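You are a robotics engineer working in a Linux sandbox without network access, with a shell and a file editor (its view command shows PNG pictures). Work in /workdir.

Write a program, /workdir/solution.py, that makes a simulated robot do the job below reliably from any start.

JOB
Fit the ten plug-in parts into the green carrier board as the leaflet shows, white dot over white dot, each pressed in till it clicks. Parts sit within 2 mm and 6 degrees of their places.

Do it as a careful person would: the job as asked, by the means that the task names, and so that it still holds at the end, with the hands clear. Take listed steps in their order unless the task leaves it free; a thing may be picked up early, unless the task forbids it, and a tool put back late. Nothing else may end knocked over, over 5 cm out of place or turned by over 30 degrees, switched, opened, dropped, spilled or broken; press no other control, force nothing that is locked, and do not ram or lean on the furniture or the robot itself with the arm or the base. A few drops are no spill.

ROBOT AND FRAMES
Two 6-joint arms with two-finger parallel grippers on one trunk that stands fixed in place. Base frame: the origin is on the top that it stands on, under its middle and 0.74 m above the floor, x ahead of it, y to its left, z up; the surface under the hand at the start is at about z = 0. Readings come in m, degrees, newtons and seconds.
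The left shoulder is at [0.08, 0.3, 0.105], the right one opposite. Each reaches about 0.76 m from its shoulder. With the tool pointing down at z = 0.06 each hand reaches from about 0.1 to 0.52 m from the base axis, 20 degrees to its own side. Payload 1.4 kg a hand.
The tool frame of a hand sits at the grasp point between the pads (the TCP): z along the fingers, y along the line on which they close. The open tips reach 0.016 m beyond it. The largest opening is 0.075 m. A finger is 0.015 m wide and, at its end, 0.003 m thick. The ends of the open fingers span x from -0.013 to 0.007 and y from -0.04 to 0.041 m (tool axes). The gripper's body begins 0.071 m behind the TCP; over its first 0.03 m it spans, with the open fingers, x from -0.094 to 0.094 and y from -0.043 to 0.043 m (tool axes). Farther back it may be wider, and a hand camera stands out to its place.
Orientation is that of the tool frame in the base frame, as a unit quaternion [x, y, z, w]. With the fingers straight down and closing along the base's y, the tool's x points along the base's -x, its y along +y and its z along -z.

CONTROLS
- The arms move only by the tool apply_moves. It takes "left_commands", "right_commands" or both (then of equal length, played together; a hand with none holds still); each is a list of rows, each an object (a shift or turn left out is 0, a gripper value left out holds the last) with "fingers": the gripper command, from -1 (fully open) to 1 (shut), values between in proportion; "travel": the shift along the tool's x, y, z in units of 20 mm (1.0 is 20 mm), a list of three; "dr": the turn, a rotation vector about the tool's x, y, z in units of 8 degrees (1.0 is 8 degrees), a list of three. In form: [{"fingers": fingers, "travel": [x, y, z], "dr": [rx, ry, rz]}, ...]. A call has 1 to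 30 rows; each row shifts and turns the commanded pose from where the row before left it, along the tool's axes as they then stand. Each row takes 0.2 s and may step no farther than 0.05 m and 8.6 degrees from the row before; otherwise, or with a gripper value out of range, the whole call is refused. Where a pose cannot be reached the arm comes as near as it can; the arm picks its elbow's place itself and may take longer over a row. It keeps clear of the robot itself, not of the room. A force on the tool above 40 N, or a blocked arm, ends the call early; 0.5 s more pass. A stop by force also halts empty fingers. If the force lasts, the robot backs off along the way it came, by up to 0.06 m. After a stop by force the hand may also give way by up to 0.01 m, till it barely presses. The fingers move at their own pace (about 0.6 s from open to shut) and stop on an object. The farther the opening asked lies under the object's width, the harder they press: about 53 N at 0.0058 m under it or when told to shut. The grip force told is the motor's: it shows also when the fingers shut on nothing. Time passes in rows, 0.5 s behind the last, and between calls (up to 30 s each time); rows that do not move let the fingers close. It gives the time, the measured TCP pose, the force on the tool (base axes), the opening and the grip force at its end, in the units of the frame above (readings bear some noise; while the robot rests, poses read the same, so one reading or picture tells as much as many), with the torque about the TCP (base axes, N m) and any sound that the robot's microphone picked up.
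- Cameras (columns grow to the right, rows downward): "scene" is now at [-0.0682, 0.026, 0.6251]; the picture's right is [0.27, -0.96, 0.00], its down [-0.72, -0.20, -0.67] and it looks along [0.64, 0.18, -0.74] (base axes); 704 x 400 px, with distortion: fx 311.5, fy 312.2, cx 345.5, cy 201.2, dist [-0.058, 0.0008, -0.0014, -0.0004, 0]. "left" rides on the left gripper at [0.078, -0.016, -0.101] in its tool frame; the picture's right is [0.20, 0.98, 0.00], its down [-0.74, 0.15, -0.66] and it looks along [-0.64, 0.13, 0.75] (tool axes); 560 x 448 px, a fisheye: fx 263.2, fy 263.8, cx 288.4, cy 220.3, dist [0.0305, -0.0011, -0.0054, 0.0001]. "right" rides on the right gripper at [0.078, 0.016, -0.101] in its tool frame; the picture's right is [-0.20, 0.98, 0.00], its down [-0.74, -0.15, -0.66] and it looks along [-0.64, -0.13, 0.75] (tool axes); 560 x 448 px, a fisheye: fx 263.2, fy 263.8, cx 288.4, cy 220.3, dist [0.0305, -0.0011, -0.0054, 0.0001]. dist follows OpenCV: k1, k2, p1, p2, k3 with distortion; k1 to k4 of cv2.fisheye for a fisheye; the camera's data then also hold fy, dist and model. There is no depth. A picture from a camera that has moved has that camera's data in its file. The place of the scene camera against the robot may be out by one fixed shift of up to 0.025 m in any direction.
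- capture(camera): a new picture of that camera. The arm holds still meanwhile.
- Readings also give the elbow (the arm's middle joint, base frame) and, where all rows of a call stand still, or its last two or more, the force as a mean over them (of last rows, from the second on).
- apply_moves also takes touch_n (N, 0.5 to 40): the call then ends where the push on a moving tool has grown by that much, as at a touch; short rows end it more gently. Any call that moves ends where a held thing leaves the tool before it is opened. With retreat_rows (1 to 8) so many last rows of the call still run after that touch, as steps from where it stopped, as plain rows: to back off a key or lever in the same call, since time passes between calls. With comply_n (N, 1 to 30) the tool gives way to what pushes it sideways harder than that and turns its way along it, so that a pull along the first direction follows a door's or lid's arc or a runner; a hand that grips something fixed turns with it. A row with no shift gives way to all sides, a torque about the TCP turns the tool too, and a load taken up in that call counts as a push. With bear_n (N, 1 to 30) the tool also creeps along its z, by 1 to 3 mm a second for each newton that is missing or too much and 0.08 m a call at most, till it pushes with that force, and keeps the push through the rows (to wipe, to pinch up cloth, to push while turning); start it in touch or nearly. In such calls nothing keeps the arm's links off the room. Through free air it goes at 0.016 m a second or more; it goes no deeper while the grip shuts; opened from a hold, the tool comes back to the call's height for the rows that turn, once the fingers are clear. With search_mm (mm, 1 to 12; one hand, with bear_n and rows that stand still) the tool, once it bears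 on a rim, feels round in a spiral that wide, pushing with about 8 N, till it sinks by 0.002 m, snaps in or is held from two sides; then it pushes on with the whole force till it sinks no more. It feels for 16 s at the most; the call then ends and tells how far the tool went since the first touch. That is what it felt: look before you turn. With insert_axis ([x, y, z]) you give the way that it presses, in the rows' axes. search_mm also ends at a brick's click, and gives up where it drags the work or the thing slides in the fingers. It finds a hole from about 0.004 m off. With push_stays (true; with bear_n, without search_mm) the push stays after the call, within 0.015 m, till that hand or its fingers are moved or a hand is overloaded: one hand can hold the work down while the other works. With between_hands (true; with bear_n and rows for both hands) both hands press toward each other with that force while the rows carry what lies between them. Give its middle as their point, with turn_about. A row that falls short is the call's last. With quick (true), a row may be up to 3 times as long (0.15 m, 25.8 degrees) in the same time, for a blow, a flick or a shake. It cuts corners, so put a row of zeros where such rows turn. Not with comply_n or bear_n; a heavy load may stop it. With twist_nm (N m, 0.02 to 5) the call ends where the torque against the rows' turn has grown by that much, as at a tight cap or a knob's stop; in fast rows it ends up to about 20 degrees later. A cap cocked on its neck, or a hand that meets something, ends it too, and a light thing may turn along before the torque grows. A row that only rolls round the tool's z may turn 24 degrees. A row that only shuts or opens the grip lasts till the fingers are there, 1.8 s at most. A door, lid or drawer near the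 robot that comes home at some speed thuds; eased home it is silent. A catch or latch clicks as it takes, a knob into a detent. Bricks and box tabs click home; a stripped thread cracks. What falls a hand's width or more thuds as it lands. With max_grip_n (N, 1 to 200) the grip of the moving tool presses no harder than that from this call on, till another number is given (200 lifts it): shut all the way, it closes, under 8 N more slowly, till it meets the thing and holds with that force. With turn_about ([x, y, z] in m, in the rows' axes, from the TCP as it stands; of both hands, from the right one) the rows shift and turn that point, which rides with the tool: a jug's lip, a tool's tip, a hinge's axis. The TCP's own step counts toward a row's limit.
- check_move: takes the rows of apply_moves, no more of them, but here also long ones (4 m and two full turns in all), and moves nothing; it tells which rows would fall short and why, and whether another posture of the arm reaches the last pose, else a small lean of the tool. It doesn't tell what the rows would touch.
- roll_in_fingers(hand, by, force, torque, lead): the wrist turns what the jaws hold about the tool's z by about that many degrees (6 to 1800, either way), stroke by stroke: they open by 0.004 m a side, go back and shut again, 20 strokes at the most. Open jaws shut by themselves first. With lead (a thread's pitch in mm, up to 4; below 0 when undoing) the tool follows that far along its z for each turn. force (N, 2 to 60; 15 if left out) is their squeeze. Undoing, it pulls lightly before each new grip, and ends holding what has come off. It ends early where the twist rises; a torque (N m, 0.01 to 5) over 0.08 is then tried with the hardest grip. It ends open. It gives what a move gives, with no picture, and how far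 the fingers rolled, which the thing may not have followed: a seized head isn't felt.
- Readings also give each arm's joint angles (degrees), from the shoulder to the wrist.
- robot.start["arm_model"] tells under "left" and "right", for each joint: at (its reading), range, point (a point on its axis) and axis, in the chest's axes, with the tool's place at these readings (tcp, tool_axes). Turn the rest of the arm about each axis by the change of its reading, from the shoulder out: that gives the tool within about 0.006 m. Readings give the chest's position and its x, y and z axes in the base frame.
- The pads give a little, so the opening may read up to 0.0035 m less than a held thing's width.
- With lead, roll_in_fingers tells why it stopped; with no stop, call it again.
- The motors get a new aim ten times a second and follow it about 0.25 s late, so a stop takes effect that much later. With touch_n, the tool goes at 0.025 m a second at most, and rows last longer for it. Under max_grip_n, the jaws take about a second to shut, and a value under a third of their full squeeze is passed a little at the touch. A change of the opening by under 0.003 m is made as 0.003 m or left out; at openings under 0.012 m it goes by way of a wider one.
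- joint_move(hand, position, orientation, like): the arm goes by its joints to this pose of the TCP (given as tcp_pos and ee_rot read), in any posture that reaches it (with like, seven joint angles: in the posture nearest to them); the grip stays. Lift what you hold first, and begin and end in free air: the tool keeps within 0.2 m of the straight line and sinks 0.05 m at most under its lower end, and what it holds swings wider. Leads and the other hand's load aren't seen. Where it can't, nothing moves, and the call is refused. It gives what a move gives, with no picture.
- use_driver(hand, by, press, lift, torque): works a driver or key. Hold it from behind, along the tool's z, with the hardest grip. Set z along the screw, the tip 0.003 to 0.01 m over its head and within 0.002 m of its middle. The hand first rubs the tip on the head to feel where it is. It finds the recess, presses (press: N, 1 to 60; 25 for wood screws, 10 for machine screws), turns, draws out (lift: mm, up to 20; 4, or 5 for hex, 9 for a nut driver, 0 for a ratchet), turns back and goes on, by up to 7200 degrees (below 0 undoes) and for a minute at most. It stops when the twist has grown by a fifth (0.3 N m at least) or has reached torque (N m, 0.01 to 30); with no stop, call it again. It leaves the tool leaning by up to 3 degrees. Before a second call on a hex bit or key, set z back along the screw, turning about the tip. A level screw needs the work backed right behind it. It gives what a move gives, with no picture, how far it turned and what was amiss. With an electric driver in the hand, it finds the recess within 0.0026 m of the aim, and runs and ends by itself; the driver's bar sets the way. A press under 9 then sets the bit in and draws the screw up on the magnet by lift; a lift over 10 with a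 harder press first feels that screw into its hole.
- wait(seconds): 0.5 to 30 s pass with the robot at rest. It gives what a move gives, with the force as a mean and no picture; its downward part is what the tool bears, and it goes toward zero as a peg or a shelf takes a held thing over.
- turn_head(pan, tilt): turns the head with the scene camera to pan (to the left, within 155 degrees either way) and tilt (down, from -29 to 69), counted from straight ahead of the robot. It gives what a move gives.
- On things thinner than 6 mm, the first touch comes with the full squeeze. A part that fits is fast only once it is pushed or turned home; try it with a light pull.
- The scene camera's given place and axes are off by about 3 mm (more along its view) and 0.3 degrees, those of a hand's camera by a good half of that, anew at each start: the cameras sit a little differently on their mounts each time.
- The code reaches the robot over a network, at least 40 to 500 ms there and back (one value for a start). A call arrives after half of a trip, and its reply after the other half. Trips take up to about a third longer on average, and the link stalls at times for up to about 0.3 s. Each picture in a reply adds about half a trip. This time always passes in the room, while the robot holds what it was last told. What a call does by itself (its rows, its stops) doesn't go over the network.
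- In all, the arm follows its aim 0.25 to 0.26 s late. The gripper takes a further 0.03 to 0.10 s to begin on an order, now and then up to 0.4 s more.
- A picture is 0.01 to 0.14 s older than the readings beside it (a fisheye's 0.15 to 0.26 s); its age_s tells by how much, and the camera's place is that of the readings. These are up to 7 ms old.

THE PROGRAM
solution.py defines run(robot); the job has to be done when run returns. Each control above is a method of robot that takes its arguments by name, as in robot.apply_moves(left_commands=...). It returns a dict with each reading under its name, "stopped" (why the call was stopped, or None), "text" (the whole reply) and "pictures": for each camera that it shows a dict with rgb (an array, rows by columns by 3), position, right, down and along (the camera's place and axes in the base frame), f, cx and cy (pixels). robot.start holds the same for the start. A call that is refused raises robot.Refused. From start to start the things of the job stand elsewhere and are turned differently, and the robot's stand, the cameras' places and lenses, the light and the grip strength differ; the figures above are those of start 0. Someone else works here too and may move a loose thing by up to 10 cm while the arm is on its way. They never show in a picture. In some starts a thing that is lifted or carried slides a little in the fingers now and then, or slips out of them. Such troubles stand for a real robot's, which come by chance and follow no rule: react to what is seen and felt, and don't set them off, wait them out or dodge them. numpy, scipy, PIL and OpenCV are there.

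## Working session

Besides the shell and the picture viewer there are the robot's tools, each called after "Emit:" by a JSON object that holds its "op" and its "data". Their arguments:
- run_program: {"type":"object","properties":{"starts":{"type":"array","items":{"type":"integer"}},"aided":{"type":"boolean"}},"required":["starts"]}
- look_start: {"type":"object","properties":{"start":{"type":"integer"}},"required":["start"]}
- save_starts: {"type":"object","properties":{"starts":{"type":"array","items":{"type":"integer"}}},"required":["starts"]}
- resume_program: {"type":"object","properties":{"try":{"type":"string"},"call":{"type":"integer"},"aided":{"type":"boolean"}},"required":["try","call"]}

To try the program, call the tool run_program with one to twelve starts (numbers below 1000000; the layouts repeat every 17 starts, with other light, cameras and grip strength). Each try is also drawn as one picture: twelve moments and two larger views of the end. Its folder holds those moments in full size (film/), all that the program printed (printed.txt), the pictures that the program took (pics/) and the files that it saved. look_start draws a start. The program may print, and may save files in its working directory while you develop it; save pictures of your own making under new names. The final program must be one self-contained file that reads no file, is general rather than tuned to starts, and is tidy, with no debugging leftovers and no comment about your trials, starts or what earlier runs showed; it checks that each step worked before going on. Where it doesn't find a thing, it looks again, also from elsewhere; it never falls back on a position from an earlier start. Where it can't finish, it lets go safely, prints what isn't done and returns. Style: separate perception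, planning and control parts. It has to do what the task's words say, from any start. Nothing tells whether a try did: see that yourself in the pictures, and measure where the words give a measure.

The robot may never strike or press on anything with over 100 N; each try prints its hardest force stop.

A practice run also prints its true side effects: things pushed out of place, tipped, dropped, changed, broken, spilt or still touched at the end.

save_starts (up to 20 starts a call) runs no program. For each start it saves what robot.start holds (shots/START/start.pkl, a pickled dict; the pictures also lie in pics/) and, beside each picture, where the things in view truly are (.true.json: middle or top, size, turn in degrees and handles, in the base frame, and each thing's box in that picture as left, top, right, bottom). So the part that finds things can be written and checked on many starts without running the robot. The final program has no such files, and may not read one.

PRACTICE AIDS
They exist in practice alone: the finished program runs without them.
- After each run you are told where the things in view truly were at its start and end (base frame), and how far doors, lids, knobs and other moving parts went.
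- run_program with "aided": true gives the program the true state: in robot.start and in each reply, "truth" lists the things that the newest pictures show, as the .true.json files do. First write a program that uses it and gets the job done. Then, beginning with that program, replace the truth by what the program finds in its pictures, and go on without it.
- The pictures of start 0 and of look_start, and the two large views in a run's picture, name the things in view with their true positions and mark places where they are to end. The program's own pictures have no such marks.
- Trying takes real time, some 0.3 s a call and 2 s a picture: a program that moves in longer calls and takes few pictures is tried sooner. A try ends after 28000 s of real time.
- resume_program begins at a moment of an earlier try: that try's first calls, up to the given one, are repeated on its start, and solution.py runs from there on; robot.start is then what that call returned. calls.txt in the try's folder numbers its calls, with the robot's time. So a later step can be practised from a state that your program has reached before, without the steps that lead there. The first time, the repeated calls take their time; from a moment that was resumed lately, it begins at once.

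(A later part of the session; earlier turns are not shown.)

```bash
cd /workdir && cat src/e_room.py src/e_z_plans.py
```

```text
# =============================================================================
# PLANNING: what stands where, and how far a hand stays from it
# =============================================================================

Block = namedtuple("Block", "pose half")     # an oriented box: its middle's frame and half its size
Clearance = namedtuple("Clearance", "things robot table")
FAR = 0.05                                   # clearances beyond this are all alike
LINK_RADIUS = 0.045


def block(pose, low, high):
    return Block(pose @ shift(*np.add(low, high) / 2), np.subtract(high, low) / 2)


ROBOT_RODS = [((0.06, y, 0), (0.06, y, 0.10), 0.048) for y in (-0.3, 0.3)] + [((-0.03, 0, 0), (-0.03, 0, 0.06), 0.076)]
MAST = ((-0.03, 0, 0.07), (-0.09, 0, 0.6), 0.04)
ROBOT_BLOCKS = [block(shift(0.06, y + step, 0), (-0.037, -0.034, -0.1), (0.037, 0.034, 0.009))
                for y in (-0.3, 0.3) for step in (-0.07, 0.07)]


GLIMPSED, SEEN, CERTAIN = range(3)    # a part has been seen in part from afar, whole from afar, or closely


class Part:
    """A loose part, and what has gone wrong with it so far."""

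    def __init__(self):
        self.kind = self.pose = self.model = None
        self.pixel_size, self.certainty, self.setbacks = np.inf, GLIMPSED, 0
        self.bad_grasps, self.awkward_holds = set(), set()    # those that can't be had, and those that have failed

    def see(self, kind, pose, pixel_size=np.inf, certainty=CERTAIN):
        if kind == "buzzer" and pose[Z, Z] > 0.99:
            pose = pose @ spin(Z, -heading(pose))
        if self.kind != kind or norm(carry(pose, self.model.middle) - self.middle) > 0.015:
            self.bad_grasps.clear()
        self.kind, self.pose, self.model = kind, pose, part_model(kind)
        self.pixel_size, self.certainty = pixel_size, certainty
        return self

    @property
    def middle(self):
        return carry(self.pose, self.model.middle)


class World:
    """All that is known of the work area."""

    def __init__(self, board, leaflet):
        self.board, self.leaflet = board, leaflet
        self.loose, self.lost, self.seated = [], [], set()

    def lose(self, part):
        """Strikes a part off the list, since a close look hasn't shown it."""
        self.loose.remove(part)
        self.lost.append(part)

    def seat(self, place):
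        return self.board @ seat_on_board(place)

    def riders(self):
        """The seated parts, with their poses on the board."""
        return [(part_model(PLACES[place].kind), seat_on_board(place)) for place in self.seated]

    def fixtures(self):
        return [(board_model(), self.board)] + [(model, self.board @ pose) for model, pose in self.riders()]

    def fixed_blocks(self):
        blocks = [block(self.board, solid.low, solid.high) for solid in board_model().solids[:2]]
        blocks += [block(pose, model.low, model.high) for model, pose in self.fixtures()[1:]]
        return blocks + [block(self.leaflet, (-0.004, -0.215, 0), (0.15, 0.215, 0.305))]

    def blocks(self, but=None, free_place=None):
        """Boxes round everything but one part and the socket that it goes to."""
        blocks = [block(part.pose, part.model.low, part.model.high) for part in self.loose
                  if part is not but and part.certainty > GLIMPSED]
        for place in set(range(len(PLACES))) - self.seated - {free_place}:
            outline = part_model(PLACES[place].kind).high[:2] + SOCKET_WALL * MM
            blocks.append(block(self.seat(place), (*-outline, 0), (*outline, SOCKET_HEIGHT * MM)))
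        return blocks + self.fixed_blocks()


@lru_cache(64)
def gripper_points(opening):
    """Points on the gripper, in the tool's frame (opening in mm)."""
    points = []
    for z in (16.3, 11, 5, -3, -12, -26, -40, -55):
        back, front, outer = (np.interp(-z, (-16.3, 12, 55), v) for v in ((-6.6, -33, -98), (6.6, 13, 22), (3, 8, 26)))
        for x, side, y in itertools.product(span(back, front, 8 if z > -10 else 22), (-1, 1), (0, outer)):
            points.append((x, side * (opening / 2 + (y if x > -50 else y / 2)), z))
    points += itertools.product(span(-95, 28, 35), span(-47, 47, 35), (-70, -100))
    return np.array(points) * MM


def hand_points(arm, opening):
    housing = np.array(list(itertools.product((-14, 0, 14), (-14, 14), (-24, 0)))) * MM
    return np.vstack([gripper_points(2 * round(opening / 2 / MM)), carry(arm.mount, housing),
                      span(place_of(arm.mount), (0, 0, -0.13), 0.025)])


def arm_rods(arm, joints):
    shoulder, elbow, wrist, roll, tool = map(place_of, arm.true_links(joints))
    return [(shoulder, elbow, LINK_RADIUS), (elbow, wrist, 0.06), (wrist, roll, 0.06), (roll, (roll + 2 * tool) / 3, 0.09)]


def distance_to_blocks(points, blocks):
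    """Each point's distance to the nearest block; below 0 inside one."""
    flat = points.reshape(-1, 3)
    (x, y, z), nearest = flat.T.copy(), np.full(len(flat), 1.0)
    for pose, half in blocks:
        middle, reach = place_of(pose), np.abs(pose[:3, :3]) @ half + FAR + LINK_RADIUS * (half[Z] > 0.1)
        near = np.flatnonzero((np.abs(x - middle[X]) < reach[X]) & (np.abs(y - middle[Y]) < reach[Y])
                              & (z < middle[Z] + reach[Z]))
        outside = np.abs((flat[near] - middle) @ pose[:3, :3]) - half
        nearest[near] = np.minimum(nearest[near], norm(np.maximum(outside, 0), axis=1) + np.minimum(outside.max(1), 0))
    return nearest.reshape(points.shape[:-1])


def distance_to_rod(points, a, b, radius):
    offset, length = points - a, np.subtract(b, a)
    along = np.clip((offset * length).sum(-1) / (length ** 2).sum(-1), 0, 1)
    return norm(offset - along[..., None] * length, axis=-1) - radius


class Room:
    """What one arm has to keep clear of."""

    def __init__(self, arm, blocks, other_arm):
        self.arm, self.blocks, self.rods = arm, blocks, [*ROBOT_RODS, MAST, *other_arm]

    def clearance(self, joints, opening, load=np.zeros((0, 3))):
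        """How far the arm stays from things, the robot's body and the table, at each of some joint angles."""
        shoulder, elbow, wrist, roll, tool = self.arm.true_links(joints)
        hand = carry(tool, np.vstack([load, hand_points(self.arm, opening)]))
        motors = np.concatenate([place_of(wrist)[:, None], carry(roll, [(0, 0, 0), (0, 0, 0.045)])], 1)
        points = np.concatenate([hand, motors], 1)
        radii = np.r_[np.zeros(hand.shape[1]), [LINK_RADIUS] * motors.shape[1]]
        rods = self.rods + [(place_of(shoulder)[:, None], place_of(elbow)[:, None], 0.04)]
        body = [distance_to_rod(points[:, ::-2], *rod) - radii[::-2] for rod in rods]
        body += [distance_to_blocks(hand, ROBOT_BLOCKS)]
        return Clearance(np.minimum((distance_to_blocks(points, self.blocks) - radii).min(1), FAR),
                         np.minimum(np.concatenate(body, 1).min(1), FAR), hand[..., Z].min(1))
# =============================================================================
# PLANNING: holds, regrasps and routes
# =============================================================================

Hold = namedtuple("Hold", "tool width plugs cost")   # the tool's pose in the part's frame; fit to plug it in?
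Step = namedtuple("Step", "hand number hold variant grasp target final")

APPROACH = 0.032                  # the straight way down to a part, a socket or the table
FINGER_ROOM = 0.008               # by how much the jaws open beyond a part's width, at the least
PITCH_RANGE = rad([-35.5, 48.5])  # beyond it the gripper would come too near the table
TURNING_PITCH = rad(38.5)
HALF_TIP = 0.0066


def holds_along(closing, approach, tip, width, plugs, cost):
    """A hold with the camera on either side."""
    return [Hold(frame(np.array([np.cross(y, approach), y, approach]).T, tip - TIP * approach), width * MM, plugs, cost)
            for y in (closing, -closing)]


@lru_cache(None)
def holds_of(kind):
    """The ways to take a part: from above as it stands, and from its sides, to move it or to turn it over."""
    model, axes, holds = part_model(kind), np.eye(3), []
    for angle, width, height, plugs in TOP_GRIPS[kind]:
        closing = spin(Z, rad(angle))[:3, X]
        for lean in rad([0, -18, 18]):
            tip = UP * (height * MM + HALF_TIP * abs(np.sin(lean)))
            approach = np.sin(lean) * np.cross(closing, UP) - np.cos(lean) * UP
            holds += holds_along(closing, approach, tip, width, plugs and not lean, 2 * abs(lean) + 0.3 * (not plugs))
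    for axis, width, middle in SIDE_GRIPS[kind]:
        faces = [sign * axes[other] for other in range(3) if other != axis for sign in (1, -1)]
        for up, lean in itertools.product(faces, [0, -rad(18), rad(18), -TURNING_PITCH, TURNING_PITCH]):
            if up[Z] > 0 and abs(lean) < TURNING_PITCH:
                continue
            approach = np.sin(lean) * np.cross(axes[axis], up) - np.cos(lean) * up
            tip = np.multiply(middle, MM) + 0.004 * approach
            for face in (face for face in faces if -face @ approach > 0.5):
                floor = min(face @ model.low, face @ model.high) + HALF_TIP * norm(np.cross(face, approach))
                tip += face * max(0, floor + 0.002 - face @ tip)
            holds += holds_along(axes[axis], approach, tip, width, False, 3.5 * lean ** 2)
    return holds


def eased(tool):
    """Tool poses with their pitch brought into its range, about the fingertips."""
    pitch = pitch_of(tool)
    return tool @ spin(Y, pitch - np.clip(pitch, *PITCH_RANGE), (0, 0, TIP)) @ shift(0, 0, -TIP)


def shortfall(value, wanted):
    return np.maximum(1 - value / wanted, 0)


def canted(tool, width, side):
    """A tool pose that leans sideways as far as a part of this width allows."""
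    angle = np.arcsin(min(0.005 / width, 0.22))
    lowest = carry(tool, (0, 0, TIP))[Z] - HALF_TIP * abs(tool[Z, X])
    rise = (width / 2 + FINGER_ROOM) * np.sin(angle) - (lowest - 0.001) * (lowest < 0.006)
    return raised(tool @ spin(X, side * angle, (0, 0, TIP)) @ shift(0, 0, -TIP), abs(side) * rise)


def usable(tools):
    """Which tool poses close about level and come from above."""
    return (np.abs(tools[:, Z, Y]) < 0.25) & (np.abs(pitch_of(tools) - PITCH_RANGE.mean()) < rad(55))


def hold_costs(room, hold, tools, spare=0.0):
    """How awkward each of some tool poses is; infinite where it can't be had with room to spare."""
    costs, able = np.full(len(tools), np.inf), np.flatnonzero(usable(tools))
    tools = eased(tools[able])
    joints, above = room.arm.joints_for(tools), room.arm.joints_for(raised(tools, APPROACH))
    margin = np.minimum(limit_margin(joints), limit_margin(above) + rad(2))
    reached = margin > rad(2.5) + 12 * spare
    if reached.any():
        things, robot, table = room.clearance(joints[reached], hold.width + FINGER_ROOM)
        if not spare:
            robot = np.minimum(robot, room.clearance(above[reached], hold.width + FINGER_ROOM).robot + 0.003)
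        reach = norm(place_of(tools[reached])[:, :2] - room.arm.foot[:2], axis=1)
        cost = (hold.cost + shortfall(margin[reached], rad(15)) + 3 * shortfall(things, 0.02) ** 2
                + 7 * shortfall(robot, 0.04) ** 2 + 10 * np.maximum(np.abs(reach - 0.3) - 0.1, 0))
        clear = (np.minimum(things, robot) > 0.002 + spare) & (table > -0.001)
        costs[able[reached]] = np.where(clear, cost, np.inf)
    return costs


def free_spots(world, part):
    """Places on the table between the arms' feet that have room for a part."""
    grid = itertools.product(np.arange(0.12, 0.45, 0.04), np.arange(-0.32, 0.33, 0.04), [0.004])
    spots = np.array([(*part.middle[:2], 0.004)] + list(grid))
    free = distance_to_blocks(spots, world.blocks(part) + ROBOT_BLOCKS)
    spots = spots[free > norm(part.model.high[:2]) + 0.018]
    return spots[spread_out(spots, 24)]


def rests_of(faces, spots):
    return np.array([spin(Z, yaw, (*spot[:2], 0)) @ face for face in faces for spot in spots for yaw in rad(np.arange(0, 360, 30))])


def nearest_rest(world, room, part, hold, tool):
    """Where a hand best sets down a part that it holds, without turning it over."""
    pose = tool @ inv(hold.tool)
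    rests = rests_of([on_table(part.model, pose)], free_spots(world, part))
    tools = rests @ hold.tool
    effort = norm(twist_between(tool, tools) * (2, 2, 2, 0.3, 0.3, 0.3), axis=1)
    return rests[(hold_costs(room, hold, tools, 0.008) + effort).argmin()]


class Journey:
    """The best way for a part into its socket: at once, or set down and taken anew on the way."""

    REGRASP_COST = 2.5

    def __init__(self, world, part, place, rooms):
        self.world, self.part, self.rooms = world, part, rooms
        self.options = [(name, number, hold) for name in rooms for number, hold in enumerate(holds_of(part.kind))]
        self.seats = world.seat(place) @ spin(Z, np.linspace(0, 2 * np.pi, SYMMETRY[part.kind], endpoint=False))
        self.plugging = self._costs(self.seats)
        self.plugging[[not hold.plugs for _, _, hold in self.options]] = np.inf

    def _costs(self, poses, spare=0.0):
        return np.array([hold_costs(self.rooms[name], hold, poses @ hold.tool, spare) for name, _, hold in self.options])

    @cached_property
    def _detours(self):
        """For each option: the cost of going on by way of the table, and where to set the part down."""
        kind, spots = self.part.kind, free_spots(self.world, self.part)
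        faces = [face for face in resting_faces(kind) if face[Z, Z] > 0.9 or self.part.pose[Z, Z] < -0.5
                 or face[Z, :3] @ self.part.pose[Z, :3] > 0.8]
        rests = rests_of(faces, spots)
        costs = self._costs(rests, spare=0.008) + 0.5 * norm(place_of(rests) - self.part.middle, axis=1)
        to_go = self.plugging.min(1)
        for _ in range(4):
            onward = costs + (costs + to_go[:, None]).min(0) + self.REGRASP_COST
            to_go = np.minimum(to_go, onward.min(1))
        return onward.min(1), rests[onward.argmin(1)]

    def _taking(self, name, number, hold):
        """For taking the part where it is: the cost, the best of some variants, and the tool's pose.

        In a tight place the tool may lean sideways, and take a solid part with its very tips."""
        part, tool = self.part, self.part.pose @ hold.tool
        if not usable(tool[None])[0]:
            return np.inf, 0, tool
        depths = [0] + [0.3 * np.ptp(carry(part.pose, part.model.outline)[:, Z])] * (part.kind in PLUGS and not hold.plugs)
        variants = list(itertools.product(depths, (0, -1, 1)))
        tools = np.array([canted(eased(tool) @ shift(0, 0, -depth), hold.width, side) for depth, side in variants])
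        costs = hold_costs(self.rooms[name], hold, tools) + 1.5 * ((name, number) in part.awkward_holds)
        costs += [np.inf if (name, number, index) in part.bad_grasps else 2 * (depth > 0) + 3 * abs(side)
                  for index, (depth, side) in enumerate(variants)]
        return costs.min(), costs.argmin(), tools[costs.argmin()]

    def next_step(self, favour=None):
        """The hold to take now and where it leads, or None. A favoured step is kept if it is nearly as good."""
        taking, variants, grasps = zip(*(self._taking(*option) for option in self.options))
        taking = np.array(taking) - [0.3 * (favour is not None and favour[:2] == option[:2]) for option in self.options]
        direct = np.where(variants, np.inf, self.plugging.min(1))
        if (taking + direct).min() < self.REGRASP_COST + 1:
            detour, rests = np.full(len(direct), np.inf), None
        else:
            detour, rests = self._detours
        total = taking + np.minimum(direct, detour)
        best = total.argmin()
        self.cost = total[best]  # DEBUG
        if not np.isfinite(total[best]):
            return None
        final = direct[best] <= detour[best]
        target = self.seats[self.plugging[best].argmin()] if final else rests[best]
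        return Step(*self.options[best], variants[best], grasps[best], target, final)


def spread_out(points, count):
    """The indices of some points that lie far apart, beginning with the first."""
    chosen, distance = [], np.full(len(points), np.inf)
    for _ in range(min(count, len(points))):
        chosen.append(distance.argmax())
        distance = np.minimum(distance, norm(points - points[chosen[-1]], axis=1))
    return chosen


def lifted(arm, joints, height):
    """Joint angles with the tool at least so high; it leans outward where the wrist can't keep it as it is."""
    tool = arm.true_pose(joints)
    rise = max(height - tool[Z, 3], 0)
    higher = arm.joints_for(raised(tool, rise))
    if limit_margin(higher) < rad(-5):
        higher = joints - (0, rise / max(norm(place_of(tool)[:2] - arm.foot[:2]), 0.15), 0, 0, 0, 0)
    return within_limits(higher, min(rad(2), max(limit_margin(joints), 0)))


def lookout(arm, grasp):
    """Joint angles straight above a grasp, high enough for the camera to look down on the part."""
    hover = raised(grasp, APPROACH)
    joints = within_limits(arm.joints_for(hover), rad(0.5))
    lack = 0.11 - (hover @ arm.mount)[Z, 3]
    return lifted(arm, joints, hover[Z, 3] + lack) if lack > 0 else joints


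def route(room, start, goal, opening, load=np.zeros((0, 3)), margin=0.016):
    """Joint angles that lead low and clear from one posture to another, or None."""
    arm, best, best_slack = room.arm, None, 0.004 - margin
    base = max(arm.true_pose(np.array([start, goal]))[:, Z, 3])
    for rise, reach in itertools.product((0, 0.015, 0.035, 0.06), (None, 0.34, 0.26, 0.19)):
        height = min(base, 0.12) + rise
        ends = [lifted(arm, q, height) for q in (start, goal)]
        ways = [arm.posture(q[0], reach, height, q[5]) for q in (start, goal)] if reach else []
        stops = [start, ends[0], *ways, ends[1], goal]
        path = np.vstack([start] + [span(a, b, rad(4))[1:] for a, b in zip(stops, stops[1:]) if norm(a - b) > 1e-3])
        free = room.clearance(path, opening, load)
        free = np.minimum(np.minimum(free.things, free.robot), free.table - 0.012)
        way = np.r_[0, np.cumsum(norm(np.diff(place_of(arm.true_pose(path)), axis=0), axis=1))]
        wanted = np.minimum(np.minimum(free[0] + 0.25 * way, free[-1] + 0.25 * (way[-1] - way)) - 0.002, margin)
        slack = (free - wanted).min()
        if slack >= 0:
            return path[1:]
        if slack > best_slack and free[1:-1].min(initial=FAR) > 0.003:
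            best, best_slack = path[1:], slack
    return best


def viewpoints(room, target, distance, margin):
    """Joint angles at which a hand's camera has a point well in view from about some distance, the best first."""
    arm = room.arm
    ways = itertools.product(rad(np.arange(0, 360, 20)), rad([-35, -18, 0, 20, 38]), rad([8, 22]), (1, 1.25, 1.5, 1.8, 2.1))
    tools, costs = [], []
    for yaw, pitch, ahead, factor in ways:
        tool = tool_at(target, yaw, pitch)
        tools.append(tool @ shift(*(factor * distance * np.array([np.sin(ahead), 0, -np.cos(ahead)]) - place_of(arm.mount))))
        costs.append(factor + 0.5 * abs(pitch))
    joints, costs = arm.joints_for(np.array(tools)), np.array(costs)
    joints, costs = (values[limit_margin(joints) > rad(4)] for values in (joints, costs))
    if not len(joints):
        return joints, costs
    free = room.clearance(joints, FULL_OPENING)
    order = [i for i in costs.argsort() if min(free.things[i], free.robot[i], free.table[i] - 0.025) > margin]
    return joints[order], costs[order]


class SocketSearch:
    """Where to aim a plug next, going by the spots at which it has stayed on the socket's rim."""

    STEP, CAPTURE = 0.0002, 0.0008

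    def __init__(self):
        self.grid = np.moveaxis(np.mgrid[-15:16, -15:16], 0, -1) * self.STEP
        self.chance = (1 + (norm(self.grid, axis=-1) / self.CAPTURE) ** 2) ** -2
        self.aim, self.drifts = np.zeros(2), [np.zeros(2)]

    def missed(self, spot, drift):
        """Notes where the plug stood, and how far the arm had taken it off its aim."""
        self.chance *= 1 - 0.8 * np.exp(-(norm(self.grid - spot, axis=-1) / self.CAPTURE) ** 4)
        self.drifts.append(np.clip(drift, -0.002, 0.002))
        self.aim = self.grid.reshape(-1, 2)[blur(self.chance, 0.0006 / self.STEP).argmax()] - np.mean(self.drifts, 0)
```

```bash
cd /workdir && cat src/f_control.py
```

```text
# =============================================================================
# CONTROL: moving one arm
# =============================================================================

JOINT_LAG = rad([0.25, 0.7, 0.4, 0.6, 0.55, 0.45])   # how far friction keeps a moving joint behind its aim
JOINT_SAG = rad([0.03, 0, 0.2, 0, 0, 0])
SWING, SHOULDER, ELBOW, ROLL = 0, 1, 2, 5
ROW_SHIFT, ROW_TURN = 0.02, rad(8)                   # the units of a row
LONGEST_CALL = 30
TRUSTED_ROWS = 24                                    # over more rows than this, the commanded pose strays


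class Setback(Exception):
    """A step hasn't worked out. The job goes on from what is seen afterwards."""


def rows_through(poses):
    twists = twist_between(np.array(poses[:-1]), np.array(poses[1:]))
    return [{"travel": (twist[:3] / ROW_SHIFT).tolist(), "dr": (twist[3:] / ROW_TURN).tolist()} for twist in twists]


def steps_between(a, b, pace):
    distance, angle = gap_between(a, b)
    count = max(1, int(np.ceil(max(distance / pace, angle / rad(7.5)))))
    return [blend(a, b, i / count) for i in range(1, count + 1)]


class Hand:
    """Moves one arm. It keeps track of the commanded pose, since rows are steps from there."""

    def __init__(self, robot, name):
        self.robot, self.name, self.arm = robot, name, Arm(name)
        self.clicked = self.calibrated = self.blind = self.parked = False
        self.take(robot.start)
        self.aim, self.aim_known, self.rows_played = self.arm.read_pose(self.joints), False, 0

    def listen(self, reply):
        """Notes whether a plug has clicked home or has popped out again."""
        for sound in re.findall("snap|click|pop", " ".join(re.findall("heard:.*", reply["text"]))):
            self.clicked = sound != "pop"
        return reply

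    def take(self, reply):
        """Takes in a reply's readings; the TCP's place refines the rounded joint angles."""
        self.reply, self.opening = self.listen(reply), reply[f"{self.name}_width"]
        q = np.delete(rad(reply[f"{self.name}_joint angles"]), 2)
        place = place_of(self.arm.read_pose(q))
        slopes = (place_of(self.arm.read_pose(q + 1e-5 * np.eye(6))) - place).T / 1e-5
        self.joints = q + slopes.T @ np.linalg.solve(slopes @ slopes.T + 0.02 * np.eye(3), reply[f"{self.name}_tcp_pos"] - place)

    @property
    def pose(self):
        return self.arm.true_pose(self.joints)

    def view(self):
        data = self.listen(self.robot.capture(camera=self.name))["pictures"][self.name]
        view = hand_view(data, self.arm, self.joints, self.opening)
        keep(self, view)  # DEBUG
        return view

    def call(self, rows, **options):
        """Plays rows; it is a setback if they don't all run."""
        try:
            self.take(self.robot.apply_moves(**{f"{self.name}_commands": rows}, **options))
        except self.robot.Refused as refusal:
            self.aim_known = False
            raise Setback(refusal) from None
        self.parked, self.rows_played = False, self.rows_played + len(rows)
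        trouble = self.reply["stopped"] or ("out of reach" in self.reply["text"] and "a pose is out of reach")
        if trouble or "bear_n" in options:
            self.aim, self.aim_known = self.arm.read_pose(self.joints), False
        said(self, rows, options)  # DEBUG
        if trouble:
            raise Setback(trouble)

    def sync(self):
        """Sets the commanded pose to where the tool is. That ends a push, and the straying that many rows bring."""
        self.aim = self.arm.read_pose(within_limits(self.joints - JOINT_SAG, rad(0.5)))
        with suppress(self.robot.Refused):
            self.take(self.robot.joint_move(hand=self.name, position=place_of(self.aim).tolist(),
                                            orientation=Rotation.from_matrix(self.aim[:3, :3]).as_quat().tolist()))
            self.aim_known, self.rows_played = True, 0
        if not self.aim_known: note("   SYNC REFUSED")  # DEBUG
        said(self, [], {"sync": 1} if self.reply[self.name + "_gripper_force"] > 5 else {})  # DEBUG

    def _aims(self, path):
        """Commanded poses for a path of joint angles, each joint leading by what friction will take off."""
        aims, last = [self.aim], self.joints
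        for q in path:
            moving = np.abs(q - last) > rad(0.12)
            lead = np.where(moving, np.sign(q - last), 0) * JOINT_LAG
            aims += steps_between(aims[-1], self.arm.read_pose(within_limits(q + lead - JOINT_SAG, rad(0.1))), 0.035)
            last = np.where(moving, q, last)
        return aims + aims[-1:]

    def _play(self, aims, opening=None):
        for first in range(0, len(aims) - 1, LONGEST_CALL):
            rows = rows_through(aims[first:first + LONGEST_CALL + 1])
            if opening is not None:
                rows[0]["fingers"] = 1 - 2 * opening / FULL_OPENING
            self.aim = aims[first + len(rows)]
            self.call(rows)

    def follow(self, path, opening=None):
        self._play(self._aims(path), opening)
        went(self, path)  # DEBUG
        if self.rows_played > TRUSTED_ROWS and len(path) > 6:
            self.sync()

    def can_follow(self, path):
        """Asks the robot whether it would get all the way."""
        aims = self._aims(path)
        early = np.linspace(0, max(len(aims) - LONGEST_CALL // 2, 0), LONGEST_CALL // 2).round().astype(int)
        rows = rows_through([aims[i] for i in np.union1d(early, range(early[-1], len(aims)))])
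        text = self.robot.check_move(**{f"{self.name}_commands": rows})["text"]
        if "fall short" in text: note("   check:", text[:300])  # DEBUG
        return "fall short" not in text

    def line(self, start, goal):
        path = self.arm.joints_for(np.array(steps_between(start, goal, 0.012)))
        if np.isnan(path).any():
            raise Setback("a pose is out of reach")
        return path

    def glide(self, goal, opening=None):
        """Takes the tool straight to a true pose."""
        self.follow(self.line(self.pose, goal), opening)

    def settle(self, goal, tolerance, tries=4):
        """Glides to a pose, and again while friction keeps the tool off it. Tells how far off it is."""
        for _ in range(tries):
            self.glide(goal)
            distance, angle = gap_between(goal, self.pose)
            if distance < tolerance and angle < 12 * tolerance:
                break
        return distance

    # ---- the last millimetres: each joint is moved by itself, while friction holds the others still

    def _turn_joints(self, turns):
        aim = self.arm.read_pose(self.joints - JOINT_SAG + turns)
        self._play([self.aim, *steps_between(self.aim, aim, 0.004)])

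    def _turns_to(self, goal, point):
        """The joints' turns that take a point of the tool to its place at a goal, and how fast each moves it."""
        now = carry(self.pose, point)
        rates = (carry(self.arm.true_pose(self.joints + 1e-5 * np.eye(6)), [point])[:, 0] - now).T / 1e-5
        turns, roll = np.zeros(6), self.arm.side * twist_between(self.pose, goal)[5]
        turns[ROLL] = roll * (abs(roll) > rad(0.5))
        turns[:3] = np.linalg.solve(rates[:, :3], carry(goal, point) - now - rates @ turns)
        return turns, rates

    def poise(self, goal, point, height):
        """Brings a point of the tool to where the shoulder alone will lower it by some height onto its goal."""
        urge, last = np.zeros(6), np.zeros(6)
        for _ in range(8):
            turns, rates = self._turns_to(goal, point)
            turns[SHOULDER] += height / rates[Z, SHOULDER]
            sideways = norm(rates - np.outer(rates[:, SHOULDER] / rates[Z, SHOULDER], rates[Z]), axis=0)
            wrong = np.abs(turns) * sideways > 0.0004
            wrong[SHOULDER], wrong[ROLL] = abs(turns[SHOULDER] * rates[Z, SHOULDER]) > 0.6 * height, turns[ROLL] != 0
            poised(self, turns * sideways, turns[SHOULDER] * rates[Z, SHOULDER], wrong)  # DEBUG
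            if not wrong.any():
                return
            way = np.sign(turns) * wrong
            urge, last = np.where(way == last, urge + 0.25, 0.55), way
            self._turn_joints(wrong * turns + way * urge * JOINT_LAG)

    def lower(self, goal, point, beyond):
        """Turns the shoulder alone, as if to take a point of the tool some way beyond its goal."""
        turns, rates = self._turns_to(goal, point)
        self._turn_joints(np.eye(6)[SHOULDER] * (turns - beyond / rates[Z, SHOULDER] + JOINT_LAG))

    # ---- simple acts

    def rise(self, height):
        """Takes the tool up, leaning it outward if need be."""
        top = self.pose[Z, 3]
        self.follow([lifted(self.arm, self.joints, z) for z in span(top, top + height, 0.012)[1:]])

    def set_opening(self, opening):
        self.call([{"fingers": 1 - 2 * min(opening / FULL_OPENING, 1)}])

    def close(self):
        """Shuts the fingers, and gives them more time if they don't press yet."""
        for _ in range(2):
            self.set_opening(0)
            if self.reply[f"{self.name}_gripper_force"] > 15:
                break

    def bear(self, force, rows):
        """Pushes straight down with a force."""
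        self.call([{}] * rows, bear_n=force, insert_axis=(-self.pose[Z, :3]).tolist())


class Grip:
    """A part in a hand, with its pose in the tool's frame."""

    def __init__(self, hand, part, held):
        self.hand, self.part, self.held, self.width, self.imprint = hand, part, held, hand.opening, None

    @property
    def pose(self):
        return self.hand.pose @ self.held

    @property
    def holds(self):
        return self.hand.opening > self.width - 0.005

    def tool_for(self, pose):
        return pose @ inv(self.held)

    def _slide(self, plane):
        """Moves the part along the camera's line of sight, till it meets a plane that is given in the tool's frame."""
        self.held = along_sight(self.held, place_of(self.hand.arm.mount), plane)

    def check(self, view, others):
        """Makes sure that the part is between the fingers, and finds it anew unless it plainly hasn't moved."""
        if self.holds and self.imprint and self.imprint.matches(view):
            in_hand(self, None)  # DEBUG
            return
        fit = fit_held(view, self.part.model, self.hand.pose, self.held, others) if self.holds else NO_FIT
        in_hand(self, fit)  # DEBUG
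        if fit.pose is None:
            raise Setback("the part isn't seen between the fingers")
        before, self.held = place_of(self.held), fit.pose
        if self.imprint:   # what slides does so along the fingers
            self._slide(spin(Y, np.pi / 2, before))
        self.imprint = Imprint(view, self.part.model, self.pose)

    def rests_on(self, plane):
        """Corrects the part's distance from the camera, as it stands on a plane that is given in the tool's frame."""
        self._slide(plane)
        return place_of(inv(plane) @ self.held)
```

```bash
cd /workdir && cat src/g_job.py
```

```text
# =============================================================================
# CONTROL: looking round
# =============================================================================

PARK = rad(-80), 0.22, 0.15       # swing, reach and height of an idle hand
HEAD_TILT = 56
BENCH_HALF_WIDTH = 0.53           # parts are sought this far to either side of the board
CLOSE_LOOK = 0.9 * MM             # the size of a pixel from which a part can be placed exactly


class Workplace:
    """Keeps the world's model up with what the cameras show, and takes the hands through that world."""

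    def __init__(self, robot):
        self.robot, self.hands = robot, {name: Hand(robot, name) for name in SIDES}
        self.scene_shift, self.world, self.calibration = np.zeros(3), None, None

    # ---- moving about

    def other(self, hand):
        return next(other for other in self.hands.values() if other is not hand)

    def room(self, hand, but=None, free_place=None):
        """What a hand must keep clear of while the other one is parked."""
        other = self.other(hand).arm
        return Room(hand.arm, self.world.blocks(but, free_place), arm_rods(other, other.posture(*PARK)))

    def way(self, hand, joints, opening=None, grip=None):
        """A clear path to some joint angles."""
        if not hand.aim_known:
            hand.sync()
        load = carry(grip.held, grip.part.model.outline) if grip else np.zeros((0, 3))
        path = route(self.room(hand, grip and grip.part), hand.joints, joints, max(hand.opening, opening or 0), load)
        if path is None:
            raise Setback("there is no clear way")
        return path

    def travel(self, hand, joints, opening=None):
        hand.follow(self.way(hand, joints, opening), opening)

    def park(self, hand):
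        if not hand.parked:
            self.travel(hand, hand.arm.posture(*PARK))
            hand.parked = True

    def use(self, name):
        """A hand that is ready to work, with the other one out of its way."""
        hand = self.hands[name]
        self.park(self.other(hand))
        if not hand.calibrated:
            self.calibrate(hand)
        return hand

    # ---- getting to know the place

    def scene_view(self, data, joints):
        picture = Picture(data)
        view = View(picture, shift(*self.scene_shift) @ picture.given, picture.valid)
        arms = [rod for hand, q in zip(self.hands.values(), joints) for rod in arm_rods(hand.arm, q)]
        return View(picture, view.camera, ~outline_mask(view, rods=arms))

    def hand_view(self, hand):
        view = hand.view()
        rods = arm_rods(hand.arm, hand.joints)[:1] + arm_rods(self.other(hand).arm, self.other(hand).joints)
        return View(view.picture, view.camera, view.usable & ~outline_mask(view, rods=rods), view.props)

    def scene_shot(self, pan):
        self.robot.turn_head(pan=pan, tilt=HEAD_TILT)
        return self.robot.capture(camera="scene")["pictures"]["scene"], [hand.joints for hand in self.hands.values()]

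    def set_up(self):
        """Draws the hands back, finds the board and the leaflet, calibrates an arm and looks for the parts."""
        shots = [(self.robot.start["pictures"]["scene"], [hand.joints for hand in self.hands.values()])]
        for hand in self.hands.values():
            hand.sync()
            back = hand.arm.posture(hand.joints[0], *PARK[1:], hand.joints[5])
            hand.follow([*span(hand.joints, back, rad(5))[1:], *span(back, hand.arm.posture(*PARK), rad(6))[1:]])
            hand.parked = True
        board, leaflet = NO_FIT, None
        for pan in (0, 35, -35):
            shots.insert(0, self.scene_shot(pan))
            views = [self.scene_view(*shot) for shot in shots]
            board, leaflet = max(board, find_board(views[0]), key=agreement_of), find_leaflet(views)
            if board.pose is not None and leaflet is not None:
                break
        else:
            raise Setback("the board or the leaflet isn't to be seen")
        seen_at = place_of(board.pose)
        self.world = World(spin(Z, heading(board.pose), (*seen_at[:2], BOARD_HEIGHT)), leaflet)
        self.calibration = Calibration(dict(zip((hand.arm for hand in self.hands.values()), shots[-1][1])), self.world.board)
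        self.use(min(self.hands, key=lambda name: norm(self.hands[name].arm.foot - seen_at)))
        self.scene_shift = place_of(self.world.board) - seen_at
        views = [self.scene_view(*shot) for shot in shots]
        corrected = find_leaflet(views)
        self.world.leaflet = leaflet if corrected is None else corrected
        note("set up", self.world.board, self.scene_shift, self.world.leaflet)  # DEBUG
        for view in reversed(views):
            self.observe(view)

    def calibrate(self, hand):
        """Looks at the board from several sides, to learn the arm's errors and the camera's place on the hand."""
        arm, mounts = hand.arm, []
        joints, costs = viewpoints(self.room(hand), place_of(self.world.board), 0.21, 0.04)
        joints = joints[costs < costs.min(initial=np.inf) + 0.7]
        chosen = list(joints[spread_out(joints * (2, 2, 2, 1.5, 1.5, 1), 6)])
        while chosen:
            try:
                self.travel(hand, chosen.pop(int(norm(chosen - hand.joints, axis=1).argmin())), 0.05)
            except Setback:
                continue
            view = hand.view()
            doubt = 0.045 if len(self.calibration.sightings[arm]) < 2 else 0.015
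            board = fit_board(view, self.world.board, doubt, riders=self.world.riders())
            if board.pose is not None:
                note("calibrate", board.agreement, twist_between(self.world.board, board.pose))  # DEBUG
                self.calibration.add(arm, hand.joints, inv(view.camera) @ board.pose)
                self.world.board = self.calibration.board
                mounts.append(fit_fingers(view, [(board_model(), board.pose)]))
                note("   mount", mounts[-1].agreement, place_of(mounts[-1].pose))  # DEBUG
        if len(mounts) < 2:
            hand.blind = self.other(hand).calibrated
            raise Setback(f"the {hand.name} hand's camera doesn't see the board")
        mounts = [place_of(mount.pose) for mount in mounts if mount.agreement > 0.75]
        if mounts:
            arm.mount = frame(arm.mount[:3, :3], np.median(mounts, 0))
        self.calibration.solve()
        self.world.board, hand.calibrated = self.calibration.board, True
        note("calibrated", hand.name, deg(arm.joint_errors), place_of(arm.mount))  # DEBUG

    # ---- keeping track of the loose parts

    def observe(self, view, focus=None):
        """Brings the list of loose parts up to date with a view. The part in focus is placed exactly, or struck off."""
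        world = self.world
        hidden = outline_mask(view, world.fixed_blocks() + ROBOT_BLOCKS, ROBOT_RODS)
        for model, pose in view.props:
            hidden |= Drawing(view.picture, [(model, inv(view.camera) @ pose)], (0, 0, *view.picture.size), 1).cover(0) > 0
        hidden, seen = grow(hidden, 2), []
        for blob in find_blobs(view, hidden):
            near = [part for part in world.loose + world.lost if part not in seen and norm((part.middle - blob.middle)[:2]) < 0.025]
            part = min(near, key=lambda part: (part in world.lost, norm(part.middle - blob.middle)), default=Part())
            if abs(blob.middle[Y] - world.board[Y, 3]) > BENCH_HALF_WIDTH or (part in world.lost and not blob.whole):
                continue
            sharper = blob.whole and (part.certainty == GLIMPSED or (focus is None and blob.pixel_size < 0.5 * part.pixel_size))
            if part is focus or part not in world.loose:
                if not self.identify(blob, part, part is focus):
                    continue
            elif sharper:
                self.identify(blob, part, False)
            seen.append(part)
        if focus is not None and focus not in seen:
            world.lose(focus)
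        world.lost = [part for part in world.lost if part not in seen]
        world.loose = seen + [part for part in world.loose if part not in seen and not view.shows_bare(part.middle, hidden)]
        listed(self, view)  # DEBUG

    def identify(self, blob, part, exactly):
        """Tells whether a patch is one of the parts that are still wanted, and if so notes it."""
        kinds = {PLACES[place].kind for place in range(len(PLACES)) if place not in self.world.seated}
        tries = [(kinds, False)] + [(kinds, True)] * bool(blob.pixel_size < CLOSE_LOOK and (exactly or blob.whole))
        best = Sighting(None, None, 0.0)
        expected = [blob.recall(part.kind, part.pose)] if exactly and part.pixel_size < CLOSE_LOOK else []
        for some, tumbled in [([part.kind], False)] * exactly + tries:
            sightings = blob.recognise(some, tumbled)
            found = blob.pinpoint(sightings, self.world.fixtures(), expected) if exactly else sightings[0]
            best = max(best, found, key=lambda s: s.score)
            if best.score > 0.75:
                break
        identified(self, blob, best, exactly)  # DEBUG
        certainty = CERTAIN if exactly else SEEN if blob.whole else GLIMPSED
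        enough = best.score > (0.25 if certainty == SEEN and part.certainty == GLIMPSED else 0.5)
        if enough:
            part.see(best.kind, best.pose, blob.pixel_size, certainty)
        return enough

    def inspect(self, point, distance, focus=None):
        """Looks at a point with whichever hand sees it best."""
        options = [(cost + norm(hand.arm.foot - point), name, joints) for name, hand in self.hands.items() if not hand.blind
                   for joints, cost in zip(*(best[:3] for best in viewpoints(self.room(hand), point, distance, 0.012)))]
        for _, name, joints in sorted(options, key=lambda option: option[0]):
            with suppress(Setback):
                self.travel(self.use(name), joints, FULL_OPENING)
                return self.observe(self.hand_view(self.hands[name]), focus)
        if focus is not None:
            self.world.lose(focus)

    def survey(self, pan):
        for hand in self.hands.values():
            self.park(hand)
        self.observe(self.scene_view(*self.scene_shot(pan)))

    def searches(self, kind, near):
        """Ever wider looks for a part, one after another."""
        def closer_looks(kinds, certainty):
            for part in sorted(self.world.loose, key=lambda part: (part.kind != kind, part.certainty, norm(part.middle - near))):
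                if part in self.world.loose and part.kind in kinds and part.certainty <= certainty:
                    yield partial(self.inspect, part.middle, 0.17, part)

        yield from closer_looks([kind], GLIMPSED)
        yield partial(self.survey, 0)
        yield from closer_looks([kind], GLIMPSED)
        yield partial(self.inspect, near, 0.2)
        yield from closer_looks(SYMMETRY, SEEN)
        spots = [np.array([x, y, 0.01]) for x in (0.12, 0.28, 0.44) for y in self.world.board[Y, 3] + np.linspace(-0.4, 0.4, 5)]
        for look in [partial(self.survey, 40), partial(self.survey, -40),
                     *(partial(self.inspect, spot, 0.24) for spot in sorted(spots, key=lambda spot: norm(spot - near)))]:
            yield look
            yield from closer_looks(SYMMETRY, SEEN)

    def find(self, kind, near):
        """A loose part of a kind, or None. If none is known, it is sought from the head and with the hands."""
        def known():
            parts = [part for part in self.world.loose if part.kind == kind and part.certainty > GLIMPSED]
            return min(parts, key=lambda part: (part.setbacks // 3, norm(part.middle - near)), default=None)

        for look in self.searches(kind, near):
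            if known():
                break
            with suppress(Setback):
                look()
        return known()


# =============================================================================
# CONTROL: the job
# =============================================================================

ORDER = [0, 1, 2, 3, 4, 5, 6, 9, 7, 8]    # the leaflet leaves the order of the last three free
MOST_GRASPS = 12                          # for one place
RIM = 0.0059                              # a plug that rests on its socket stands this much too high
HOVER = 0.003                             # over the rim, while the plug is lined up
MOST_LANDINGS = 7                         # for one grasp
FEEL_N, PRESS_N = 12, (20, 30)


class Job(Workplace):
    def run(self):
        with suppress(Setback):
            self.set_up()
            for place in ORDER * 2:
                if place not in self.world.seated:
                    self.fill(place)
        for hand in self.hands.values():
            with suppress(Setback):
                self.park(hand)
        missing = [place for place in ORDER if self.world is None or place not in self.world.seated]
        print("Not fitted: " + ", ".join(PLACES[place].kind for place in missing) if missing else "All ten parts are fitted.")

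    def fill(self, place):
        """Gets a part into one place of the board, by as many grasps as it takes."""
        near = place_of(self.world.seat(place))
        for _ in range(MOST_GRASPS):
            part = self.find(PLACES[place].kind, near)
            if part is None:
                return
            note("=====", place, part.kind, part.middle)  # DEBUG
            try:
                step = self.hover_over(part, place)
                self.handle(self.hands[step.hand], part, place, step)
            except Setback as setback:
                note("SETBACK", setback)  # DEBUG
                part.setbacks += 1
            if place in self.world.seated:
                return
            near = part.middle

    def hover_over(self, part, place):
        """Brings a hand over a part, looks at it closely and gives the step to take with it."""
        step, looks, kind = None, 0, part.kind
        while looks < 5:
            if part not in self.world.loose or part.kind != kind:
                raise Setback("the part isn't where it was seen")
            rooms = {name: self.room(hand, part, place) for name, hand in self.hands.items() if not hand.blind}
            step = Journey(self.world, part, place, rooms).next_step(step)
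            planned(self, part, step)  # DEBUG
            if step is None:
                if looks:
                    break
                self.inspect(part.middle, 0.17, part)
                looks += 1
                continue
            hand = self.use(step.hand)
            hover = lookout(hand.arm, step.grasp)
            distance, angle = gap_between(hand.pose, hand.arm.true_pose(hover))
            there = looks and distance < 0.015 and angle < rad(20)
            opening = min(step.hold.width + 0.022, FULL_OPENING)
            try:
                path = [] if there else self.way(hand, hover, opening)
                if not hand.can_follow([*path, *hand.line(raised(step.grasp, APPROACH / 2), step.grasp)]):
                    raise Setback("the arm can't get down to the part")
                if there:
                    return step
                hand.follow(path, opening)
            except Setback as setback:
                note("   bad hold", setback)  # DEBUG
                part.bad_grasps.add((step.hand, step.number, step.variant))
                continue
            self.observe(self.hand_view(hand), part)
            looks += 1
            if part not in self.world.loose:
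                part.awkward_holds.add((step.hand, step.number))
        raise Setback("there is no way to take the part")

    def handle(self, hand, part, place, step):
        """Picks a part up and plugs it in or sets it down. Whatever happens, the hand ends empty and clear."""
        grip = None
        try:
            grip = self.pick_up(hand, part, place, step)
            if step.final:
                self.plug_in(grip, place, step.target)
            else:
                self.set_down(grip, step.target)
        except Setback as setback:
            note("   trouble:", setback)  # DEBUG
            with suppress(Setback):
                if grip and grip.holds:
                    self.withdraw(grip)
                    hold = step.hold._replace(tool=inv(grip.held))
                    self.set_down(grip, nearest_rest(self.world, self.room(hand, part), part, hold, hand.pose))
            part.awkward_holds.add((step.hand, step.number))
            raise
        finally:
            self.let_go(hand)

    def let_go(self, hand):
        if not hand.aim_known:
            hand.sync()
        hand.set_opening(hand.opening + FINGER_ROOM + 0.003)
        hand.rise(APPROACH + 0.008)
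        hand.view()  # DEBUG

    def withdraw(self, grip):
        grip.hand.sync()
        grip.hand.rise(max(BOARD_HEIGHT + APPROACH - grip.pose[Z, 3], 0.005))

    def pick_up(self, hand, part, place, step):
        """Takes a part from the table, and gives its pose in the tool's frame."""
        hold, room = step.hold, self.room(hand, part, place)
        joints = hand.arm.joints_for(step.grasp)[None]
        openings = np.minimum(hold.width + FINGER_ROOM + np.array([0.008, 0.004, 0]), FULL_OPENING)
        opening = max(openings, key=lambda width: min(room.clearance(joints, width).things[0], 0.004))
        hand.glide(raised(step.grasp, APPROACH - 0.003), opening)
        for height in (0, 0.0025):    # fingers that are too low close on a module's wider PCB
            if hand.settle(raised(step.grasp, height), 0.0015, 3) > 0.004:
                raise Setback("the fingers don't get down to the part")
            hand.close()
            if hand.opening < hold.width + 0.002:
                break
            note("   wide", hand.opening * 1000)  # DEBUG
            hand.set_opening(opening)
        if not hold.width - 0.004 < hand.opening < hold.width + 0.002:
            note("   width", hand.opening * 1000)  # DEBUG
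            raise Setback("the fingers haven't closed on the part as planned")
        off = twist_between(np.eye(4), inv(hand.pose) @ raised(part.pose, height) @ hold.tool)
        grasped(self, hand, part, step, off)  # DEBUG
        return Grip(hand, part, nudge(np.eye(4), off * (1, 0, 1, 0, 1, 0)) @ inv(hold.tool))

    def bring(self, grip, target):
        """Carries a part to above a pose."""
        hand = grip.hand
        if grip.pose[Z, 3] < APPROACH:
            hand.rise(APPROACH)
            grip.check(hand.view(), self.world.fixtures())
        joints = hand.arm.joints_for(raised(eased(grip.tool_for(target)), APPROACH))
        if limit_margin(joints) < rad(-3):
            raise Setback("the part can't be brought there as it is held")
        hand.follow(self.way(hand, within_limits(joints, rad(0.5)), grip=grip))

    def set_down(self, grip, target):
        hand, part = grip.hand, grip.part
        self.bring(grip, target)
        with suppress(Setback):
            grip.check(hand.view(), self.world.fixtures())
        tool = eased(grip.tool_for(target))
        lowest = carry(tool @ grip.held, part.model.points)[:, Z].min()
        hand.glide(raised(tool, 0.006 - lowest))
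        hand.glide(raised(tool, -0.003 - lowest))
        part.see(part.kind, target)
        part.bad_grasps.clear()

    def look_at_socket(self, grip, seat):
        """The seat as the hand's camera shows it. The held part's pose is brought up to date, too."""
        view, carried = grip.hand.view(), [(grip.part.model, grip.pose)]
        board = fit_board(view, self.world.board, 0, carried, self.world.riders())
        if board.pose is None:
            board = fit_board(view, self.world.board, 0.015, carried, self.world.riders())
        if board.pose is None:
            raise Setback("the board isn't seen")
        correction = board.pose @ inv(self.world.board)
        grip.check(view, [(model, correction @ pose) for model, pose in self.world.fixtures()])
        at_socket(self, grip, board, correction @ seat)  # DEBUG
        return correction @ seat

    def plug_in(self, grip, place, seat):
        """Lowers the plug onto its socket till it sinks in, and presses it home."""
        hand, search = grip.hand, SocketSearch()
        self.bring(grip, seat)
        hand.clicked = False
        for _ in range(MOST_LANDINGS):
            self.land(grip, seat, search.aim)
            rim = inv(hand.pose) @ self.look_at_socket(grip, seat) @ shift(0, 0, RIM)
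            offset = place_of(inv(rim) @ grip.held)
            for force in PRESS_N:
                if not hand.clicked and (offset[Z] < -0.0015 or norm(offset[:2]) < 0.0007):
                    with suppress(Setback):
                        hand.bear(force, 8)
            hand.sync()
            if hand.clicked:
                self.look_at_socket(grip, seat)  # DEBUG
                self.world.loose.remove(grip.part)
                self.world.seated.add(place)
                return
            search.missed(grip.rests_on(rim)[:2], offset[:2] - search.aim)
            note("   miss", grip.rests_on(rim), "drift", np.r_[search.drifts[-1], 0])  # DEBUG
        raise Setback("the part doesn't go in")

    def land(self, grip, seat, offset):
        """Lines the plug up over a spot of its socket, and sets it down there with a light push."""
        hand = grip.hand
        hand.glide(raised(grip.tool_for(seat), RIM + 0.012))
        hand.sync()
        seen_seat = self.look_at_socket(grip, seat)
        goal, plug = grip.tool_for(seen_seat @ shift(*offset, RIM)), place_of(grip.held)
        hand.glide(raised(goal, HOVER + 0.001))
        hand.poise(goal, plug, HOVER)
        hand.lower(goal, plug, RIM + 0.004)
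        landed(self, hand, seen_seat, grip.held, offset)  # DEBUG
        hand.bear(FEEL_N, 5)


def run(robot):
    Job(robot).run()
```

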